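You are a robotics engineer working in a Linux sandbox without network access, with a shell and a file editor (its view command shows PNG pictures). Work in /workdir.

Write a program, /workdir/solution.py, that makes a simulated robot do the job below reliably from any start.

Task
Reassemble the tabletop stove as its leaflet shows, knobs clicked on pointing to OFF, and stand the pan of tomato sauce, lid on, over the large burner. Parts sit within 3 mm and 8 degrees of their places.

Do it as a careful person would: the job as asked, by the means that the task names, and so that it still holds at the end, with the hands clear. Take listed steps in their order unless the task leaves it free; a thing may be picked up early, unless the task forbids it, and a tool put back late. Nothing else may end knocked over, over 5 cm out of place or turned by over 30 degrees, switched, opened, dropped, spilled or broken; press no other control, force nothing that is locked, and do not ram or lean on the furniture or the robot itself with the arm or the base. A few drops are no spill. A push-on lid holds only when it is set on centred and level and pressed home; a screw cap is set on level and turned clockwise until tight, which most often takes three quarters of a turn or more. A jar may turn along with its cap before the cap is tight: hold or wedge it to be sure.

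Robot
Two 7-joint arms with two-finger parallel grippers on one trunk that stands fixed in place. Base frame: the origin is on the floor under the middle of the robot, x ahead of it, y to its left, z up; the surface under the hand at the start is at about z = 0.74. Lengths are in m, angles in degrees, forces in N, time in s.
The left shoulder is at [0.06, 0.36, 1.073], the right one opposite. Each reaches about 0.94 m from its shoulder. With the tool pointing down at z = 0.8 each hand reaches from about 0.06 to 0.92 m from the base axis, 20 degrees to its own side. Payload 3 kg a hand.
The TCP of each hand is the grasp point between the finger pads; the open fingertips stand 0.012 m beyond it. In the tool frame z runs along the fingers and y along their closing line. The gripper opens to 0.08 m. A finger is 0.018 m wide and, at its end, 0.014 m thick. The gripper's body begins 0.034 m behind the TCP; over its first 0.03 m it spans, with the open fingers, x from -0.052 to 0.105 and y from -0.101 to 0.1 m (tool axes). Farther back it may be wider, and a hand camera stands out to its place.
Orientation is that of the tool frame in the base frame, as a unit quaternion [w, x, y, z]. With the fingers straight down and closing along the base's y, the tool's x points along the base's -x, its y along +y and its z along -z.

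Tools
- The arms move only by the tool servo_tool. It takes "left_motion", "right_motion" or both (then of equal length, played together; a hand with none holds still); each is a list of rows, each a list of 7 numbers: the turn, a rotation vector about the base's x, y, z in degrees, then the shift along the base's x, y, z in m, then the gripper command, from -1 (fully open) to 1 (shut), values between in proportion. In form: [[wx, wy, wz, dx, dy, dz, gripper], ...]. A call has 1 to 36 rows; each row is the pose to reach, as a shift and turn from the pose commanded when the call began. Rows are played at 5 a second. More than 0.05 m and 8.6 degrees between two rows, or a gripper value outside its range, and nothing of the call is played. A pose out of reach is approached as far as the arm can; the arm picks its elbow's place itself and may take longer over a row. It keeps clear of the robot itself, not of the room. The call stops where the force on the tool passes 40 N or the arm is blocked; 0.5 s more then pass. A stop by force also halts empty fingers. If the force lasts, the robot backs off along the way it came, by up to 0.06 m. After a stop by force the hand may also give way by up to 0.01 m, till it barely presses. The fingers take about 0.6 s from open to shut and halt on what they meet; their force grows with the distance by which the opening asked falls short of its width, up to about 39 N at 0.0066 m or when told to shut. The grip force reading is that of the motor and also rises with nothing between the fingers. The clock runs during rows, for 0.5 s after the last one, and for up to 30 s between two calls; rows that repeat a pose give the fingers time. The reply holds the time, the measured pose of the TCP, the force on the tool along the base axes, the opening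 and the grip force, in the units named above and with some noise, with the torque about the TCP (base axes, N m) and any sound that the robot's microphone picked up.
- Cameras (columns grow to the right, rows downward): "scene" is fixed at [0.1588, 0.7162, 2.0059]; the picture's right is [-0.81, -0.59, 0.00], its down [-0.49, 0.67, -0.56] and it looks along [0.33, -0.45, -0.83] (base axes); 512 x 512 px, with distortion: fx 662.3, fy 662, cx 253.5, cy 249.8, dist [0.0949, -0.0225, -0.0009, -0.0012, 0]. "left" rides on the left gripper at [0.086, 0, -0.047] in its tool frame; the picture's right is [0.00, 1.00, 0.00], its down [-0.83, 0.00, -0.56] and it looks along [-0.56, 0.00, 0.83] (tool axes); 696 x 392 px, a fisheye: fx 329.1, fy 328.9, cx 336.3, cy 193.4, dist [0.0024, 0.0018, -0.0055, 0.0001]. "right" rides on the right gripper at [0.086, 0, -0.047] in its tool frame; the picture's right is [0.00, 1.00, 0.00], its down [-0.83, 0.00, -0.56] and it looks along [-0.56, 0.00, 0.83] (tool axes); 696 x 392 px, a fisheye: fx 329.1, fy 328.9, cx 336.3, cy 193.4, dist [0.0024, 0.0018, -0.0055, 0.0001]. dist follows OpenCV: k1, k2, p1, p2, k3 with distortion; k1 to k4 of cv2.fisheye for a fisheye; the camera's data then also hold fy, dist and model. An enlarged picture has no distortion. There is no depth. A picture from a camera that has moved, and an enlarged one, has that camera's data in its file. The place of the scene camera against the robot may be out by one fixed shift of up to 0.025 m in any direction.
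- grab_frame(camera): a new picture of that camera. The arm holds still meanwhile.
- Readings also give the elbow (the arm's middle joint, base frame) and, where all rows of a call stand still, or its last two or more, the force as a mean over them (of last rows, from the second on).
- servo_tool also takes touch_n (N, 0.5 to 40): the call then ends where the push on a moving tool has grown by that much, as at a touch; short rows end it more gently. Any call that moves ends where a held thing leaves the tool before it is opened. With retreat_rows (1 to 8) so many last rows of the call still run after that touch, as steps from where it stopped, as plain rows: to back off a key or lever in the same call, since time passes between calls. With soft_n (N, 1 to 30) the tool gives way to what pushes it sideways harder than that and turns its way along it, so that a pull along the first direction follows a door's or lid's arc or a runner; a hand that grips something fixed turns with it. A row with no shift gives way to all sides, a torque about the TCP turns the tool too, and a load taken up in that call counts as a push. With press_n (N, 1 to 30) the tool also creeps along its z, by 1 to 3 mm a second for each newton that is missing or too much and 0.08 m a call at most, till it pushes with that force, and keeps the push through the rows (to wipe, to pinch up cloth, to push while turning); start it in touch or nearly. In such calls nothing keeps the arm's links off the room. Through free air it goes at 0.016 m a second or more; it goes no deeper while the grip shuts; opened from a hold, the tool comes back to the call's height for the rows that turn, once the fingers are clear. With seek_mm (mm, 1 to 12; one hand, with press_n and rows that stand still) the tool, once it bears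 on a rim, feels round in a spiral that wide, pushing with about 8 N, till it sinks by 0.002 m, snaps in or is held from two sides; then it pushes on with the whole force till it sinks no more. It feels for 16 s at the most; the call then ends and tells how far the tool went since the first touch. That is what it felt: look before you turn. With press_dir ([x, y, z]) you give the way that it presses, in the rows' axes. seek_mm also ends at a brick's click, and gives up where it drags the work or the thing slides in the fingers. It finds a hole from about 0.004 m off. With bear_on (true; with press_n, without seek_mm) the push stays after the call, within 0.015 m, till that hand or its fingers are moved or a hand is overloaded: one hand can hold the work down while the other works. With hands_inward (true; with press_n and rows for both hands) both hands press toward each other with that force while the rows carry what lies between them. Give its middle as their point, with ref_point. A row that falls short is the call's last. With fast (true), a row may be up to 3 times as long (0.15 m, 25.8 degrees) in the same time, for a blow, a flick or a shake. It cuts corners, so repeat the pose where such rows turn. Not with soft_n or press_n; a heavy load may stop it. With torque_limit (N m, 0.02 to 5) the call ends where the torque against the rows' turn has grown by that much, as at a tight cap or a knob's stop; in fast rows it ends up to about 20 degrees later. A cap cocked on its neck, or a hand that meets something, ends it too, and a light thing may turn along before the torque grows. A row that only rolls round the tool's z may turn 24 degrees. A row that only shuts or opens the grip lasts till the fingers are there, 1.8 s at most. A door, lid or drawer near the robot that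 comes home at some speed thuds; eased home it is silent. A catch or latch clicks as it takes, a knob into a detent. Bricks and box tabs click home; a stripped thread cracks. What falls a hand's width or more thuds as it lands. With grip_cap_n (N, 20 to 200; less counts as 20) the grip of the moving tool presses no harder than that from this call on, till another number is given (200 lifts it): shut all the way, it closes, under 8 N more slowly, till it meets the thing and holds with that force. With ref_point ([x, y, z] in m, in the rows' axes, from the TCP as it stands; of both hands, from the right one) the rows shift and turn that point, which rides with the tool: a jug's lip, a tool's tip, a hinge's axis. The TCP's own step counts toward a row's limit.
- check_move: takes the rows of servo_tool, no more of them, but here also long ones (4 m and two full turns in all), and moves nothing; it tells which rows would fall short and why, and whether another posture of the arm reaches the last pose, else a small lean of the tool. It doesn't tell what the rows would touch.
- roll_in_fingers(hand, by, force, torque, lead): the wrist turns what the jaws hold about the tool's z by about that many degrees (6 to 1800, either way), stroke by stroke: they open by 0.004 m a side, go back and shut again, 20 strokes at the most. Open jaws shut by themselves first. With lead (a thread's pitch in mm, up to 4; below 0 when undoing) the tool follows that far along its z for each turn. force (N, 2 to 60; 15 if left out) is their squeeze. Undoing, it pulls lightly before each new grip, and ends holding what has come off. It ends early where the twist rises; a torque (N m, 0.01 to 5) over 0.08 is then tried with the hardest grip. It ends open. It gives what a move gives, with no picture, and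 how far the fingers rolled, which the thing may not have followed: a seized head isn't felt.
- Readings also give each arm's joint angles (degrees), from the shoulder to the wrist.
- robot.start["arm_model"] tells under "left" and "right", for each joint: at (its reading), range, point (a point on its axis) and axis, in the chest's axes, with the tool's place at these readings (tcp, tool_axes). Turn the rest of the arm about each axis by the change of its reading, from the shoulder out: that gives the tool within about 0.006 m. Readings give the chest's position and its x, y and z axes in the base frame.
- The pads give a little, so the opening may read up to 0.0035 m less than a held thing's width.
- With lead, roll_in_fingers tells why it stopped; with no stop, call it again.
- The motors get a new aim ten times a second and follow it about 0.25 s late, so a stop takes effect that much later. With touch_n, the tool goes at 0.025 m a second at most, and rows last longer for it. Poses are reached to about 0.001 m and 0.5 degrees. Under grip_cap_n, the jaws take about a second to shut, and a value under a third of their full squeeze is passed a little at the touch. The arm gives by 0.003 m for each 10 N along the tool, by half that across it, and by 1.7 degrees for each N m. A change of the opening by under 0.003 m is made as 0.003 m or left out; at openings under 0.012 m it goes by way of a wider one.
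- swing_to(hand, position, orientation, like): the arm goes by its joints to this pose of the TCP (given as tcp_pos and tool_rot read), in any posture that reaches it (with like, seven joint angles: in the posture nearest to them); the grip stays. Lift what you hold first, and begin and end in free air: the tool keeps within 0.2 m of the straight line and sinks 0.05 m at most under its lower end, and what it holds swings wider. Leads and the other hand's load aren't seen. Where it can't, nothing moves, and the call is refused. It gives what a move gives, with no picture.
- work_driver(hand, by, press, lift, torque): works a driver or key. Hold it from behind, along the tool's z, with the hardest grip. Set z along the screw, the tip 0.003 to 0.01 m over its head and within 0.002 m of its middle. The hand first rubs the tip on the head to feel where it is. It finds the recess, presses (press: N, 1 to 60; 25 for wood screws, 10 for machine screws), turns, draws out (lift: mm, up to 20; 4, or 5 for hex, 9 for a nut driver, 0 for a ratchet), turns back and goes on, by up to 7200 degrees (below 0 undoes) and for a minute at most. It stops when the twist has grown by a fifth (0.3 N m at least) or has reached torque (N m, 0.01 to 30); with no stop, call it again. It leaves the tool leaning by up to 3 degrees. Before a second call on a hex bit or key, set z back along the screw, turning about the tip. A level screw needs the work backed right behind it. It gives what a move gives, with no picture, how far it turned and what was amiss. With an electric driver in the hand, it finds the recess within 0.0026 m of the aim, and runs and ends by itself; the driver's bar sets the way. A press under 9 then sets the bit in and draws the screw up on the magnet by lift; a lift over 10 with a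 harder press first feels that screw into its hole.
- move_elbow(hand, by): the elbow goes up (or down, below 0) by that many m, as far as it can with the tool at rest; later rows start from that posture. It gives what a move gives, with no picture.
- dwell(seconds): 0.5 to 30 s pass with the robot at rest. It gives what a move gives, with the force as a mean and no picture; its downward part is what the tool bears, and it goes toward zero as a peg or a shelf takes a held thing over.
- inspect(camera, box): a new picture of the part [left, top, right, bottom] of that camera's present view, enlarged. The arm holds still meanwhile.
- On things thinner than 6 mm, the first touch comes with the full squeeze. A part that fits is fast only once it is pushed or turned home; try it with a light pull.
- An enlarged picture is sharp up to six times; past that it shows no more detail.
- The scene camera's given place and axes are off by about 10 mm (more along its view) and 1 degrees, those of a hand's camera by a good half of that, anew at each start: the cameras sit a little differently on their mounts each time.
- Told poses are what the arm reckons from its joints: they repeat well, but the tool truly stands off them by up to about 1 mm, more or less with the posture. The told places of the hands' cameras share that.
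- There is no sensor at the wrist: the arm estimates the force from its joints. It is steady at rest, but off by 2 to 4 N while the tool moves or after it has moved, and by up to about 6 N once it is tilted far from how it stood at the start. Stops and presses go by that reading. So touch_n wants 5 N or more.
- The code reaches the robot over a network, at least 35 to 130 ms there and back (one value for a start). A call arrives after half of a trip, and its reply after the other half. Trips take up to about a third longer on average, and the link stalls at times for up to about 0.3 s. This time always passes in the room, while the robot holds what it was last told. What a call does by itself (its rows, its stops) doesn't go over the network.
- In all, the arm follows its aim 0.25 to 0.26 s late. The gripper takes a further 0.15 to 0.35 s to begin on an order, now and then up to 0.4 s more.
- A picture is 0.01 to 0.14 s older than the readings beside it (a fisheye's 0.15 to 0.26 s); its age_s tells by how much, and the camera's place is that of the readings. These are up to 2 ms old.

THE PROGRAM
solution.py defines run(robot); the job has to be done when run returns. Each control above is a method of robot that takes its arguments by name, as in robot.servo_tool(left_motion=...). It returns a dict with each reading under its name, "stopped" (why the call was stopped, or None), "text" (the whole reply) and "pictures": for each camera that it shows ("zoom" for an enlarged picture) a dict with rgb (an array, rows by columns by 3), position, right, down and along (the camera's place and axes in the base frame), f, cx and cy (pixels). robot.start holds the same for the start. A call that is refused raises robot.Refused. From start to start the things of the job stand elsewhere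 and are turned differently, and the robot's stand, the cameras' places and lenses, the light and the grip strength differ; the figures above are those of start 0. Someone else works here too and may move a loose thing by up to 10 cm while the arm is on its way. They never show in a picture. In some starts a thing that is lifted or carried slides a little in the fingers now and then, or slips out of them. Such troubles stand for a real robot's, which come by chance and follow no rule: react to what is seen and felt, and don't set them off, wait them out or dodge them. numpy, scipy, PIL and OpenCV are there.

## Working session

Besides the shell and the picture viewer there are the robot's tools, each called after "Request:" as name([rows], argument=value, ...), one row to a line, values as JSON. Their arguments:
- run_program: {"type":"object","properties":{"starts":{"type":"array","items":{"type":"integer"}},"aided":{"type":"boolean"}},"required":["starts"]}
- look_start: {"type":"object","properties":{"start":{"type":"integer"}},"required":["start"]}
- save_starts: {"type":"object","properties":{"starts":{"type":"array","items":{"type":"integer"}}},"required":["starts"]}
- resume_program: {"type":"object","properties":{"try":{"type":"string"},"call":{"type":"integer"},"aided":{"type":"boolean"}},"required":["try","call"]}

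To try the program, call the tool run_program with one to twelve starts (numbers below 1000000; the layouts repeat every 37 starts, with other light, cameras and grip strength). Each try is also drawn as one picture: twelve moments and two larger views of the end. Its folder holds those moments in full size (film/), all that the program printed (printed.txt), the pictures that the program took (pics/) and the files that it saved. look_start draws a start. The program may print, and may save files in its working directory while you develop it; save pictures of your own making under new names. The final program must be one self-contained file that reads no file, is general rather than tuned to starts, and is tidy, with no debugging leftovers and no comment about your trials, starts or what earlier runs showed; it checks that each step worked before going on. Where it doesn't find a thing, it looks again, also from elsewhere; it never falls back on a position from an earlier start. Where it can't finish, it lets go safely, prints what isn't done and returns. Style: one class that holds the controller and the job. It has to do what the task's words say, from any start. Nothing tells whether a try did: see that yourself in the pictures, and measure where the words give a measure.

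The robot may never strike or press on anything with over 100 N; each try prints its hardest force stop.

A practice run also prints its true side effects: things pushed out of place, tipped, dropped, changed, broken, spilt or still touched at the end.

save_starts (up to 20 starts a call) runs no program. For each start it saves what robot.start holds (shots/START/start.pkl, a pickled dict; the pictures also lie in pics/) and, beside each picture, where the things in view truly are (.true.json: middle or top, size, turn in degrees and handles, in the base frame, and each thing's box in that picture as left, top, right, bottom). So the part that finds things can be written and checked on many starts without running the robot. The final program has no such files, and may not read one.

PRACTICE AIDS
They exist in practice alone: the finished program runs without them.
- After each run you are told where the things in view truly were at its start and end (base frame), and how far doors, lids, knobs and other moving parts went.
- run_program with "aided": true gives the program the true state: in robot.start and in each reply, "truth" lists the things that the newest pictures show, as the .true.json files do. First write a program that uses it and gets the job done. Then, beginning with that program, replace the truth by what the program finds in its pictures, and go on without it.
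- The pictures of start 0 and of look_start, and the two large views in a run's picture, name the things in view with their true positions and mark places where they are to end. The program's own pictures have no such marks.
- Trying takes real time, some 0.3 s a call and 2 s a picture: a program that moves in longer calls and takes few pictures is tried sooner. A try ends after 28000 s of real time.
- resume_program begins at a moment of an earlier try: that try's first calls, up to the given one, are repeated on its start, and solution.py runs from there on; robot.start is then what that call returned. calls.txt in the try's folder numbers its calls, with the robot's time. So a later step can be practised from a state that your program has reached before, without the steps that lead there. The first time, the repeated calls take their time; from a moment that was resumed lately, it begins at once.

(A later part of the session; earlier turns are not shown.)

```bash
cd /workdir && sed -n 1,620p solution.py
```

```text
"""Reassemble the tabletop stove as its leaflet shows and stand the lidded pan over the large burner.

Every part is found and measured with the hand cameras, by fitting the outline of its shape to
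the pictures. Poses are 4 x 4 matrices in the base frame; lengths are in m, angles in degrees.
A hand's frame sits at its TCP, with z toward the wrist, y along the closing line and the camera
on its -x side. A stance is a pose as (x, y, z, yaw, pitch, roll).
"""
from contextlib import suppress
from itertools import pairwise, product
from types import SimpleNamespace as Record

import cv2
import numpy as np
from numpy.linalg import inv, norm
from scipy.optimize import least_squares, linear_sum_assignment
from scipy.spatial.distance import cdist
from scipy.spatial.transform import Rotation

MM = 0.001
TABLE = 0.74
HANDS = ("left", "right")
UP = np.array([0.0, 0.0, 1.0])


# ---------------------------------------------------------------- poses

def frame(x=0.0, y=0.0, z=0.0, yaw=0.0, pitch=0.0, roll=0.0):
    """The pose, or array of poses, turned by yaw about z, then by roll about its own x and by pitch about its own y."""
    x, y, z, *angles = np.broadcast_arrays(x, y, z, yaw, pitch, roll)
    (c, cp, cr), (s, sp, sr), zero = np.cos(np.radians(angles)), np.sin(np.radians(angles)), np.zeros(x.shape)
    rows = [c * cp - s * sr * sp, -s * cr, c * sp + s * sr * cp, x,
            s * cp + c * sr * sp, c * cr, s * sp - c * sr * cp, y,
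            -cr * sp, sr, cr * cp, z, zero, zero, zero, zero + 1]
    return np.stack(rows, -1).reshape(x.shape + (4, 4))


def stance_of(pose):
    yaw = np.arctan2(-pose[..., 0, 1], pose[..., 1, 1])
    pitch = np.arctan2(-pose[..., 2, 0], pose[..., 2, 2])
    roll = np.arcsin(np.clip(pose[..., 2, 1], -1, 1))
    return np.concatenate([pose[..., :3, 3], np.degrees(np.stack([yaw, pitch, roll], -1))], -1)


def frame_of(stance):
    return frame(*np.moveaxis(stance, -1, 0))


def raised(pose, height, up=UP):
    return frame(*height * up) @ pose


def way_out(hand_pose):
    """The steepest direction in which open fingers can leave a part."""
    closing = hand_pose[:3, 1]
    return unit(UP - closing[2] * closing)


def twisted(twist):
    """The pose given by a shift and a rotation vector (radians)."""
    pose = frame(*twist[:3])
    pose[:3, :3] = Rotation.from_rotvec(twist[3:]).as_matrix()
    return pose


def twist_of(pose):
    return np.r_[pose[:3, 3], Rotation.from_matrix(pose[:3, :3]).as_rotvec()]


def turn_between(one, other):
    return np.degrees(norm(twist_of(inv(one) @ other)[3:]))


def apply(pose, points):
    """The points as placed by a pose, or by each of an array of poses."""
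    shift = pose[:3, 3] if pose.ndim == 2 else pose[..., None, :3, 3]
    return points @ np.swapaxes(pose[..., :3, :3], -1, -2) + shift


def unit(vectors):
    return vectors / (norm(vectors, axis=-1, keepdims=True) + 1e-12)


def wrap(angle, period=360):
    return (angle + period / 2) % period - period / 2


def ramp(values, low, high):
    return np.clip((values - low) / (high - low), 0, 1)


def tilt_of(pose):
    return np.degrees(np.arccos(np.clip(pose[..., 2, 2], -1, 1)))


# ---------------------------------------------------------------- shapes (their measures in mm)

def ring(radius, z, bore=0.0, top=None, at=(0, 0), marked=False):
    """An upright cylinder, cone or tube. The edges of a marked solid show inside the outline too."""
    return Record(radius=radius * MM, top=(top or radius) * MM, bore=bore * MM, z=np.multiply(z, MM),
                  pose=frame(at[0] * MM, at[1] * MM), marked=marked)


def bar(x, y, z, turn=0.0, marked=False):
    return Record(radius=None, x=np.multiply(x, MM), y=np.multiply(y, MM), z=np.multiply(z, MM),
                  pose=frame(yaw=turn), marked=marked)


def both_sides(x, y, z, **options):
    return [bar(x, y, z, **options), bar(x, (-y[1], -y[0]), z, **options)]


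def placed(solids, pose):
    return [Record(**{**vars(solid), "pose": pose @ solid.pose}) for solid in solids]


def crown_shape(r):
    return [ring(r, (0, 14), bore=7.7, marked=True), ring(r - 6.9, (14, 18.6), bore=7.7, top=r - 7.8, marked=True),
            *both_sides((-r - 8.7, 1 - r), (3.3, 6.1), (0, 5.3), marked=True)]


def burner_shape(r, y):
    return [ring(52.4, (1.6, 1.6), at=(BURNER_X, y), marked=True),
            ring(r - 2.05, (4.1, 15.1), bore=7.4, at=(BURNER_X, y), marked=True),
            ring(2.25, (3.7, 27.5), at=(BURNER_X - r - 5.5, y), marked=True)]


def spindle_shape(y):
    return [ring(7, (1.6, 1.6), at=(SPINDLE_X, y), marked=True),
            ring(2.92, (1.6, 13), at=(SPINDLE_X, y), marked=True),
            ring(3.85, (0, 0), at=(-74.1, y + 23.9), marked=True),
            ring(1.7, (0, 0), at=(-95.85, y + 13.5), marked=True)]


def hand_shape(gap):
    half = gap / MM / 2
    return [*both_sides((-9, 9), (half, half + 14), (-12, 0)), *both_sides((-10, 10), (half, half + 19), (0, 14)),
            *both_sides((-11, 11), (half, half + 27), (14, 34)),
            bar((-22, 22), (-102, 102), (34, 70)), bar((-30, 30), (-102, 102), (70, 110)),
            bar((30, 53), (-20, 20), (46, 88)), ring(21, (47, 92), at=(-97, 0)), ring(48, (110, 250))]


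# The stove's frame lies in the middle of its top, with x toward its rear.
STOVE_HEIGHT = 50 * MM
BURNER_X, SPINDLE_X = 28, -74
SIZES = {"large": (30, 145), "medium": (25, 0), "small": (20, -145)}  # radius of the crown, y of the burner
BURNERS = {size: burner_shape(r, y) for size, (r, y) in SIZES.items()}
SPINDLES = {size: spindle_shape(y) for size, (r, y) in SIZES.items()}
FITTINGS = [solid for size in SIZES for solid in BURNERS[size] + SPINDLES[size]]
STOVE = [bar((-105, 105), (-220, 220), (-50, 0))] + FITTINGS

# A part's frame lies in the middle of its underside.
SHAPES = {
    "stove": STOVE,
    "tube": [ring(6.95, (0.1, 29.2), bore=4.4, marked=True)],
    **{f"{size} crown": crown_shape(r) for size, (r, _) in SIZES.items()},
    **{f"{size} cap": [ring(r - 0.17, (0, 8.5))] for size, (r, _) in SIZES.items()},
    "knob": [ring(15.9, (0, 12.15)), bar((-14.25, 14.25), (-5.5, 5.5), (12.15, 23.5)),
             bar((0, 13.1), (-1.6, 1.6), (25, 25), marked=True)],
    "stand": [ring(60.35, (0, 6.9), bore=53.7)] + [
        bar(x, (-2.8, 2.8), z, turn) for turn in (45, 135, 225, 315)
        for x, z in (((54.6, 61), (6.9, 47)), ((18.4, 57.4), (44.4, 51)))],
    "pan": [ring(70.95, (21.4, 44.5), bore=66.7, marked=True), ring(68, (0, 21.4), top=70.95),
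            bar((71, 91.5), (-8, 8), (35, 36.5)), bar((91.5, 178.7), (-9, 9), (28, 41))],
    "lid": [ring(71.55, (4.2, 8.1), bore=62.2), ring(13.75, (25.2, 36.8))],
}


def upended(solid, pose):
    """The other pose in which a plain cylinder fills the same room."""
    return pose @ frame(z=solid.z.sum(), pitch=180)


def edges(solids, eye=None, spacing=2 * MM):
    """Points along the edges of the solids, their tangents, and whether they are marked."""
    points, tangents, marked = [], [], []
    for solid in solids:
        lines, circles = [], []
        if solid.radius:
            circles = [(solid.radius, solid.z[0]), (solid.top, solid.z[1])]
            circles += [(solid.bore, z) for z in solid.z if solid.bore]
            if eye is not None:
                x, y, _ = apply(inv(solid.pose), eye)
                spread = np.arccos(min(1, solid.radius / np.hypot(x, y)))
                for angle in np.arctan2(y, x) + np.array([-spread, spread]):
                    lines.append([(r * np.cos(angle), r * np.sin(angle), z) for r, z in circles[:2]])
        else:
            lines += [[(x, y, z) for x in solid.x] for y in solid.y for z in solid.z]
            lines += [[(x, y, z) for y in solid.y] for x in solid.x for z in solid.z]
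            lines += [[(x, y, z) for z in solid.z] for x in solid.x for y in solid.y]
        own = []
        for r, z in dict.fromkeys(circles):
            angle = np.linspace(0, 2 * np.pi, int(np.clip(2 * np.pi * r / spacing, 20, 96)), endpoint=False)
            c, s = np.cos(angle), np.sin(angle)
            own.append(np.c_[r * c, r * s, z + 0 * c, -s, c, 0 * c])
        for start, end in np.array(lines):
            count = min(int(norm(end - start) / spacing + 0.5), 24)
            steps = (np.arange(count)[:, None] + 0.5) / max(count, 1)
            own.append(np.c_[start + steps * (end - start), np.tile(unit(end - start), (count, 1))])
        own = np.vstack(own)
        points.append(apply(solid.pose, own[:, :3]))
        tangents.append(own[:, 3:] @ solid.pose[:3, :3].T)
        marked.append(np.full(len(own), solid.marked))
    return np.vstack(points), np.vstack(tangents), np.concatenate(marked)


def underside(solids, pose):
    """The height of the lowest point of the solids."""
    return apply(pose, edges(solids)[0])[:, 2].min()


def first_hit(solids, eye, points):
    """How far the rays from the eye through the points run before they meet a solid."""
    def slab(start, way, limits):
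        one, other = (limits[0] - start) / way, (limits[1] - start) / way
        return np.minimum(one, other), np.maximum(one, other)

    def disc(start, way, radius):
        a, b = way[0] ** 2 + way[1] ** 2, start[:2] @ way[:2]
        square = b * b - a * (start[:2] @ start[:2] - radius ** 2)
        root = np.sqrt(np.maximum(square, 0))
        return np.where(square > 0, (-b - root) / a, np.inf), (root - b) / a

    rays, nearest = unit(points - eye).T, np.full(len(points), np.inf)
    for solid in solids:
        start, way = (eye - solid.pose[:3, 3]) @ solid.pose[:3, :3], solid.pose[:3, :3].T @ rays + 1e-12
        enter, leave = slab(start[2], way[2], solid.z)
        if solid.radius:
            spans = [disc(start, way, min(solid.radius, solid.top))]
        else:
            spans = [slab(start[0], way[0], solid.x), slab(start[1], way[1], solid.y)]
        for into, out in spans:
            enter, leave = np.maximum(enter, into), np.minimum(leave, out)
        if solid.radius and solid.bore:
            into, out = disc(start, way, solid.bore)
            enter = np.where((into < enter) & (enter < out), out, enter)
        nearest = np.minimum(nearest, np.where((0 < enter) & (enter <= leave), enter, np.inf))
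    return nearest


def skin(solids, spacing):
    """Points that cover the undersides and flanks of the solids."""
    points = []
    for solid in solids:
        limits = [(-solid.radius, solid.radius)] * 2 if solid.radius else [solid.x, solid.y]
        step = spacing * (1 + solid.z[0] / 0.04) if solid.z[0] > 0 else spacing
        axes = [np.linspace(low, high, int((high - low) / step) + 2) for low, high in [*limits, solid.z]]
        grid = np.stack(np.meshgrid(*axes, indexing="ij"), -1)
        outer = np.ones(grid.shape[:3], bool)
        outer[1:-1, 1:-1, 1:] = False
        own = grid[outer]
        if solid.radius:
            own[:, :2] = unit(own[:, :2]) * abs(own[:, :2]).max(1, keepdims=True)
        points.append(apply(solid.pose, own))
    return np.vstack(points)


# ---------------------------------------------------------------- the arms

SHOULDERS = {"left": np.array([0.06, 0.36, 1.073]), "right": np.array([0.06, -0.36, 1.073])}
WRIST_TURN = {"left": (-209, 119), "right": (-119, 209)}  # of the hand's yaw against the forearm
UPPER_ARM, FOREARM, FOREARM_BEND = 0.3266, 0.3928, np.radians(12)
LEAST_SLACK = -0.3  # beyond this an arm does not get there


def posture(hand, poses):
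    """How the arm takes these poses with its elbow up.

    Gives the hand's yaw counted the way the wrist turns, the place of the wrist, and the slack:
    the least distance from a limit of the arm, in steps of 10 mm or 8 degrees.
    """
    shoulder, up, stance = SHOULDERS[hand], poses[..., :3, 2], stance_of(poses)
    flange = poses[..., :3, 3] + 0.207 * up
    offset = unit((flange - shoulder) * [1, 1, 0])
    upright = tilt_of(poses) < 3
    for _ in range(6):
        wrist = flange - 0.088 * offset - shoulder
        reach, level = norm(wrist, axis=-1), unit(wrist * [1, 1, 0])
        bend = np.arccos(np.clip((reach ** 2 + FOREARM ** 2 - UPPER_ARM ** 2) / (2 * reach * FOREARM), -1, 1))
        slope = (np.arcsin(wrist[..., 2] / reach) - bend)[..., None]
        forearm = level * np.cos(slope - FOREARM_BEND) + np.sin(slope - FOREARM_BEND) * [0, 0, 1]
        along = (forearm * up).sum(-1)
        offset = np.where(upright[..., None], level, unit(forearm - along[..., None] * up))
    low, high = WRIST_TURN[hand]
    middle = (low + high) / 2
    turn = -np.degrees(np.arctan2((offset * poses[..., :3, 1]).sum(-1), (offset * poses[..., :3, 0]).sum(-1)))
    turn = middle + wrap(turn - middle)
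    heading = np.degrees(np.arctan2(level[..., 1], level[..., 0])) + turn
    kink = np.where(upright, 90, np.degrees(np.arccos(np.clip(-along, -1, 1))))
    outward = np.where((offset * level).sum(-1) > 0.2, np.inf, -1)
    slack = np.min([(0.716 - reach) / 0.01, (reach - 0.235) / 0.01, (high - 4 - turn) / 8, (turn - low - 4) / 8,
                    (kink - 22) / 8, outward], 0)
    return Record(yaw=heading + wrap(stance[..., 3] - heading), wrist=shoulder + wrist, slack=slack)


def stance_for(hand, pose):
    stance = stance_of(pose)
    stance[..., 3] = posture(hand, pose).yaw
    return stance


# ---------------------------------------------------------------- seeing

MOUNT = frame(-0.086, 0, 0.047, 0, 55.8) @ np.array([[0, 0, 1, 0], [1, 0, 0, 0], [0, 1, 0, 0], [0, 0, 0, 1.0]])
RESTING = (5 * MM, 5 * MM, 1 * MM, 0.1, 0.1, 20)  # how far a pose may be off: x, y, z and the turns about them
SEATED = (3 * MM, 3 * MM, 1 * MM, 2, 2, 5)
ANYHOW = (5 * MM, 5 * MM, 5 * MM, 10, 10, 10)
IN_HAND = (1 * MM, 0.7 * MM, 1.5 * MM, 1.5, 4, 4)


def view_of(picture, hand_pose, mount, gap):
    """A hand camera's picture, as logarithms of brightness and colour, with what it takes to measure in it."""
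    rgb = picture["rgb"].astype(np.float32)
    red, green, blue = np.moveaxis(np.log(rgb + 0.12 * rgb.mean() + 2), -1, 0)
    fisheye = picture.get("model") == "fisheye"
    return Record(image=np.dstack([(red + green + blue) / 3, 1.2 * (red - blue), 1.2 * (red - green)]),
                  focal=np.array([picture["f"], picture.get("fy", picture["f"])]),
                  centre=np.array([picture["cx"], picture["cy"]]) - ((0.55, 0.8) if fisheye else 0.5),
                  lens=np.array(picture["dist"][:4]) if fisheye else None,
                  hand=hand_pose, camera=hand_pose @ mount, fingers=hand_shape(gap)[:6], blurred={})


def project(view, points):
    local = (points - view.camera[:3, 3]) @ view.camera[:3, :3]
    if view.lens is None:
        return local[..., :2] / np.maximum(local[..., 2:], 1e-3) * view.focal + view.centre
    off_axis = norm(local[..., :2], axis=-1, keepdims=True) + 1e-9
    angle = np.minimum(np.arctan2(off_axis, local[..., 2:]), 1.5)
    angle = angle * np.polyval([*view.lens[::-1], 1], angle ** 2)
    return local[..., :2] / off_axis * angle * view.focal + view.centre


def in_picture(view, pixels):
    height, width = view.image.shape[:2]
< truncated lines 334-346 >
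....GaussianBlur(view.image, (0, 0), 2 ** (level / 2))
    pixels = project(view, points).astype(np.float32)
    return cv2.remap(view.blurred[level], pixels[..., 0], pixels[..., 1], cv2.INTER_LINEAR,
                     borderMode=cv2.BORDER_REPLICATE)


def outline(view, solids, pose, others=()):
    """The points of a shape's edges that the view should show, and the direction across the edge at each."""
    camera = view.camera[:3, 3]
    eye = apply(inv(pose), camera)
    points, tangents, marked = edges(solids, eye)
    across = unit(np.cross(tangents, points - eye))
    beside = first_hit(solids, eye, np.vstack([points, points + 0.4 * MM * across, points - 0.4 * MM * across]))
    straight, left, right = beside.reshape(3, -1)
    keep = (straight > norm(points - eye, axis=1) - 0.4 * MM) & (marked | np.isinf(left) | np.isinf(right))
    points, across = apply(pose, points[keep]), across[keep] @ pose[:3, :3].T
    keep = in_picture(view, project(view, points))
    for other, other_pose in [(view.fingers, view.hand), *others]:
        if keep.any():
            both = np.vstack([points[keep] + 0.8 * MM * across[keep], points[keep] - 0.8 * MM * across[keep]])
            hit = first_hit(other, apply(inv(other_pose), camera), apply(inv(other_pose), both))
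            keep[keep] = (hit > norm(both - camera, axis=1) - 2 * MM).reshape(2, -1).all(0)
    return points[keep], across[keep]


def contrast(view, points, across, step):
    """From 0 to 1, how clear an edge the picture has at these points."""
    step = max(step, pixel_size(view, points.reshape(-1, 3).mean(0)))
    blur = 0.5 * step / pixel_size(view, points.reshape(-1, 3).mean(0))
    change = norm(sample(view, points + step * across, blur) - sample(view, points - step * across, blur), axis=-1)
    return change ** 2 / (change ** 2 + 0.25 ** 2)


def best_shift(views, solids, pose, reach, others=(), axes=np.eye(3)[:2]):
    """The pose, slid along two axes by up to reach to where its outline meets most edges."""
    steps = np.linspace(-reach, reach, 25)
    shifts = np.stack(np.meshgrid(steps, steps), -1).reshape(-1, 1, 2) @ axes
    score = -norm(shifts[:, 0], axis=1) / reach * 0.01
    for view in views:
        points, across = outline(view, solids, pose, others)
        every = len(points) // 200 + 1
        if len(points):
            score += contrast(view, points[::every] + shifts, across[::every], reach / 12).mean(1)
    return frame(*shifts[score.argmax(), 0]) @ pose


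def best_turn(views, solids, pose, turns, others=()):
    """The pose, turned by that of the angles at which its outline meets most edges."""
    def score(turn):
        total = 0
        for view in views:
            points, across = outline(view, solids, pose @ frame(yaw=turn), others)
            if len(points):
                total += (contrast(view, points[None], across, 0.8 * MM) - 0.3).sum()
        return total
    return pose @ frame(yaw=max(turns, key=score))


def edge_offsets(view, points, across, reach):
    """How far across from each point the picture's edge lies, and from 0 to 1 how clear it is."""
    pixel = pixel_size(view, points.mean(0))
    step = max(reach / 12, 0.7 * pixel)
    count = max(int(round(reach / step)), 4)
    offsets = np.arange(-count - 1, count + 2) * step
    profile = sample(view, points[:, None] + offsets[:, None] * across[:, None], 0.8 * step / pixel)
    slope = norm(profile[:, 2:] - profile[:, :-2], axis=-1)
    offsets, rows = offsets[1:-1], np.arange(len(points))
    peaks = np.pad((slope[:, 1:-1] >= slope[:, :-2]) & (slope[:, 1:-1] > slope[:, 2:]), ((0, 0), (1, 1)))
    best = (peaks * np.sqrt(slope) * np.exp(-0.8 * (offsets / offsets[-1]) ** 2))[:, 1:-1].argmax(1) + 1
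    before, peak, after = (slope[rows, best + i] for i in (-1, 0, 1))
    fine = np.clip(0.5 * (after - before) / np.maximum(2 * peak - before - after, 1e-6), -0.5, 0.5)
    return offsets[best] + fine * step, peaks[rows, best] * peak ** 2 / (peak ** 2 + 0.06 ** 2)


def fit(views, solids, pose, spread=RESTING, others=(), reaches=(2.5, 1.5, 1.0, 0.7, 0.5), pivot=None):
    """Settle a shape's outline onto the edges in the views.

    The spread tells how far the pose may be off, along and about the axes of the pivot (level ones
    at the shape if there is none). Gives the pose, the share of the outline that was found, the number
    of points looked for, and the information that the pictures hold about the pose.
    """
    pivot = frame(*pose[:3, 3]) if pivot is None else pivot
    prior = np.diag(np.r_[spread[:3], np.radians(spread[3:])] ** -2)
    shape_in_pivot, twist = inv(pivot) @ pose, np.zeros(6)
    for reach in np.multiply(reaches, MM):
        rows, offsets, clear, noise = [np.zeros((0, 6))], [[]], [[]], [[]]
        moved = pivot @ twisted(twist)
        for view in views:
            points, across = outline(view, solids, moved @ shape_in_pivot, others)
            if len(points):
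                offset, strength = edge_offsets(view, points, across, reach)
                way = across @ moved[:3, :3]
                rows.append(np.c_[way, np.cross(apply(inv(moved), points), way)])
                offsets.append(offset)
                clear.append(strength)
                noise.append(np.full(len(points), max(0.2 * reach, 0.6 * pixel_size(view, points.mean(0)))))
        rows, offsets, clear, noise = (np.concatenate(part) for part in (rows, offsets, clear, noise))
        change = np.zeros(6)
        for scale in (3, 2, 1, 1, 1):
            miss = (offsets - rows @ change) / noise
            weighted = rows.T * clear / (1 + (miss / scale) ** 2) / noise ** 2 / 8
            information = weighted @ rows
            change = np.linalg.solve(information + prior, weighted @ offsets - prior @ twist)
        twist += change
    found = (clear * np.exp(-(miss / 3) ** 2)).sum() / max(len(clear), 1)
    return Record(pose=pivot @ twisted(twist) @ shape_in_pivot, found=found, points=len(clear), information=information)


def recheck_turn(views, kind, found, reach, spread, others=(), pivot=None):
    """Only its fork shows how a crown is turned: fit it again at its best turn in reach, and keep the better fit."""
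    if "crown" not in kind:
        return found
    turned = best_turn(views, SHAPES[kind], found.pose, range(-reach, reach + 1), others)
    again = fit(views, SHAPES[kind], turned, spread, others, pivot=pivot)
    return again if again.found > found.found + 0.025 else found


def fit_held(view, kind, hold):
    """Fit a part between the fingers, where it may have slid down, swivelled or turned since it was last seen."""
    solids = SHAPES[kind]
    best = fit([view], solids, view.hand @ hold, IN_HAND, pivot=view.hand)
    to_beat, axes = best.found + 0.08, np.array([UP, 0.25 * view.hand[:3, 0]])
    for swivel in range(-18, 19, 6):
        guess = best_shift([view], solids, raised(view.hand, -3 * MM) @ frame(pitch=swivel) @ hold, 6 * MM, axes=axes)
        other = fit([view], solids, guess, IN_HAND, pivot=view.hand)
        if other.found > to_beat and other.points > 0.8 * best.points:
            best, to_beat = other, other.found
    return recheck_turn([view], kind, best, 15, IN_HAND, pivot=view.hand)


def fit_stove(view, guess):
    """Fit the stove in the view of a camera whose place on its mount is not known well yet."""
    guesses = [best_shift([view], FITTINGS, frame(z=height * MM) @ guess, 0.03) for height in range(-18, 19, 6)]
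    fits = [fit([view], FITTINGS, pose, (0.01, 0.01, 0.01, 1, 1, 3), reaches=(5, 4, 3, 2.5, 1.5, 1, 0.7, 0.5))
            for pose in guesses]
    return max(fits, key=lambda one: one.found)


def calibrate(views, fits):
    """The correction to a camera's mount that makes all views agree on where the stove is, and that pose."""
    play = np.diag(np.r_[[0.25 * MM] * 3, [np.radians(0.06)] * 3] ** 2)
    weights = [np.linalg.cholesky(inv(inv(one.information + np.eye(6)) + play)).T for one in fits]

    def misfit(x):
        correction, stove = twisted(x[:6]), fits[0].pose @ twisted(x[6:])
        seen = [view.camera @ correction @ inv(view.camera) @ one.pose for view, one in zip(views, fits)]
        errors = [weight @ twist_of(inv(stove) @ pose) for weight, pose in zip(weights, seen)]
        level = np.r_[(stove[2, 3] - TABLE - STOVE_HEIGHT) / (0.3 * MM), stove[2, :2] / 0.002]
        return np.concatenate([*errors, level, x[:6] / 0.02])

    result = least_squares(misfit, np.zeros(12), loss="soft_l1", f_scale=2.0, x_scale=1e-3)
    return twisted(result.x[:6]), fits[0].pose @ twisted(result.x[6:]), np.sqrt(np.mean(result.fun ** 2))


# ---------------------------------------------------------------- keeping clear

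CELL = 2 * MM
MAP_CORNER, MAP_SHAPE = np.array([0.3, -0.72]), (395, 730)
MARGINS = np.array([2, 4, 7, 11, 18]) * MM
COUNTER_Y, COUNTER_TOP, WALL_X = -0.675, 0.92, 1.07
LEAFLET_SLOPE, LEAFLET_HEIGHT, CLUTTER_HEIGHT = 2.15, 0.29, 0.025
BOWS = (0, 0.05, 0.1, 0.17, 0.25, 0.33, -0.1)
TURN_STRETCHES = ((0, 1), (0.15, 0.85), (0.3, 0.7), (0.1, 0.6), (0.4, 0.9))
LEAN_STRETCHES = ((0, 1), (0.25, 0.75))


def footprints(shapes):
    """A map of the heights that the shapes reach."""
    heights = np.zeros(MAP_SHAPE, np.float32)
    pieces = [apply(pose, edges([solid], spacing=6 * MM)[0] if solid.radius else skin([solid], 1.0))
              for solids, pose in shapes for solid in solids]
    for piece in sorted(pieces, key=lambda points: points[:, 2].max()):
        corners = np.round((piece[:, 1::-1] - MAP_CORNER[::-1]) / CELL * 16).astype(np.int32)
        cv2.fillConvexPoly(heights, cv2.convexHull(corners), float(piece[:, 2].max()), shift=4)
    return heights


def relief(shapes, clutter):
    """Maps of the height of all that stands on and by the table, one grown by each of the margins."""
    x, y = MAP_CORNER[:, None, None] + CELL * np.indices(MAP_SHAPE)
    heights = np.max([footprints(shapes), (TABLE + clutter) * (clutter > 0),
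                      COUNTER_TOP * (y < COUNTER_Y), 2 * (x > WALL_X)], 0).astype(np.float32)
    cells = np.arange(-9, 10) * CELL
    return [cv2.dilate(heights, np.uint8(np.hypot(cells[:, None], cells) <= margin + 1e-6)) + 0.7 * margin
            for margin in MARGINS]


def cells_under(points):
    """The indices into a flattened map of the cells that the points lie over."""
    rows, columns = (np.clip(np.rint((points[..., i] - MAP_CORNER[i]) / CELL), 0, MAP_SHAPE[i] - 1) for i in (0, 1))
    return (rows * MAP_SHAPE[1] + columns).astype(int)


def heights_under(heights, points):
    return heights.take(cells_under(points))


def clearance(maps, poses, points):
    """For each pose, the widest margin that all its points keep; 0 if they keep none."""
    kept = np.zeros(len(poses))
    for batch in np.array_split(np.arange(len(poses)), len(poses) * len(points) // 50000 + 1):
        placed = apply(poses[batch], points)
        cells, z = cells_under(placed), placed[..., 2]
        for margin, heights in zip(MARGINS, maps):
            kept[batch[(z > heights.take(cells)).all(1)]] = margin
    return kept


def routes(hand, start, goal, maps, points):
    """Ways between two stances: up, over everything, down. Each leg is an array of stances.

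    The ways bow toward the shoulder by different amounts, and turn and lean the hand over different stretches.
    """
    along = np.linspace(0, 1, 41)[:, None]
    for leaning, turning, bow in product(LEAN_STRETCHES, TURN_STRETCHES, BOWS):
        over = start + (goal - start) * np.c_[along, along, along, ramp(along, *turning), ramp(along, *leaning), along]
        over[:, :2] -= bow * np.sin(np.pi * along) * unit(over[:, :2] - SHOULDERS[hand][:2])
        placed = apply(frame_of(over), points)
        floor = np.maximum(heights_under(maps[-1], placed), TABLE + 0.015)
        needed = over[:, 2] + (floor - placed[..., 2]).max(1)
        over[:, 2] = np.linspace(max(start[2], needed.max()), max(goal[2], needed.max()), len(over))
        legs = [np.linspace(start, over[0], 5), over, np.linspace(over[-1], goal, 5)]
        slack = posture(hand, frame_of(np.vstack(legs))).slack
        short = min(0.5, slack[0], slack[-1]) - slack.min()
        haste = 2 - np.ptp(turning) - np.ptp(leaning)
        cost = 10 * max(short, 0) + abs(bow) + 2 * max(needed.max() - 0.93, 0) + 0.1 * haste
        yield Record(legs=legs, cost=cost, reachable=slack.min() > min(LEAST_SLACK, slack[0] - 0.1))


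def best_route(*request):
    found = []
    for route in routes(*request):
        found.append(route)
        if len(found) % len(BOWS) == 0 and min(route.cost for route in found) < 0.5:
            break
    return min(found, key=lambda route: route.cost)


# ---------------------------------------------------------------- finding things

COLOURS = ("grey", "dark", "pale", "brass", "red")

# What gives each kind away from above: a ring of a colour, with its height and radii in mm, and the least score.
LOOKS = {"tube": ("brass", 14, 0, 6, 0.25), "knob": ("dark", 11, 0, 16, 0.25), "stand": ("dark", 4, 53, 61, 0.18),
         "pan": ("red", 21, 0, 62, 0.12), "lid": ("grey", 7, 62, 72, 0.35),
         **{f"{size} crown": ("pale", 14, 8, r, 0.17) for size, (r, _) in SIZES.items()},
         **{f"{size} cap": ("dark", 8, 0, r, 0.35) for size, (r, _) in SIZES.items()}}
SYMMETRY = {"knob": 360, "stand": 90, "pan": 360, **{f"{size} crown": 360 for size in SIZES}}  # the others are round


def least_found(kind):
    """The share of its outline that a part shows at the least, where it truly is."""
    return 0.52 if "crown" in kind else 0.67 if kind in ("tube", "knob") else 0.62


def colours(values, wood):
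    """From 0 to 1, how much of each colour a picture's values have, against those of the bare table."""
    bright, warm, red = np.moveaxis(values - wood, -1, 0)
    grey, dim, red = ramp(-warm, 0.15, 0.4), ramp(-bright, 0.35, 0.65), ramp(red, 0.35, 0.6)
    return dict(zip(COLOURS, (grey, grey * dim, grey * (1 - dim), ramp(warm, 0.12, 0.4) * (1 - red), red)))


def top_view(view, height, corner, shape, cell, shapes=()):
    """The picture laid out on a level plane, x down its rows, and how well it shows each place there."""
    points = np.dstack([*(np.reshape(corner, (2, 1, 1)) + cell * np.indices(shape)), np.full(shape, height)])
    hidden = np.zeros(view.image.shape[:2], np.uint8)
    for solids, pose, rim in [*((*shape, 7) for shape in shapes), (view.fingers, view.hand, 41)]:
        own = np.zeros_like(hidden)
        for solid in solids:
            cv2.fillConvexPoly(own, cv2.convexHull(project(view, apply(pose, edges([solid])[0])).astype(np.int32)), 1)
        hidden |= cv2.dilate(own, np.ones((rim, rim)))
    pixels = project(view, points).astype(np.float32)
    shown = in_picture(view, pixels) & (cv2.remap(hidden, pixels[..., 0], pixels[..., 1], cv2.INTER_NEAREST) == 0)
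    steepness = unit(view.camera[:3, 3] - points)[..., 2]
    values = sample(view, points, 0.5 * cell / pixel_size(view, np.r_[view.camera[:2, 3], height]))
```

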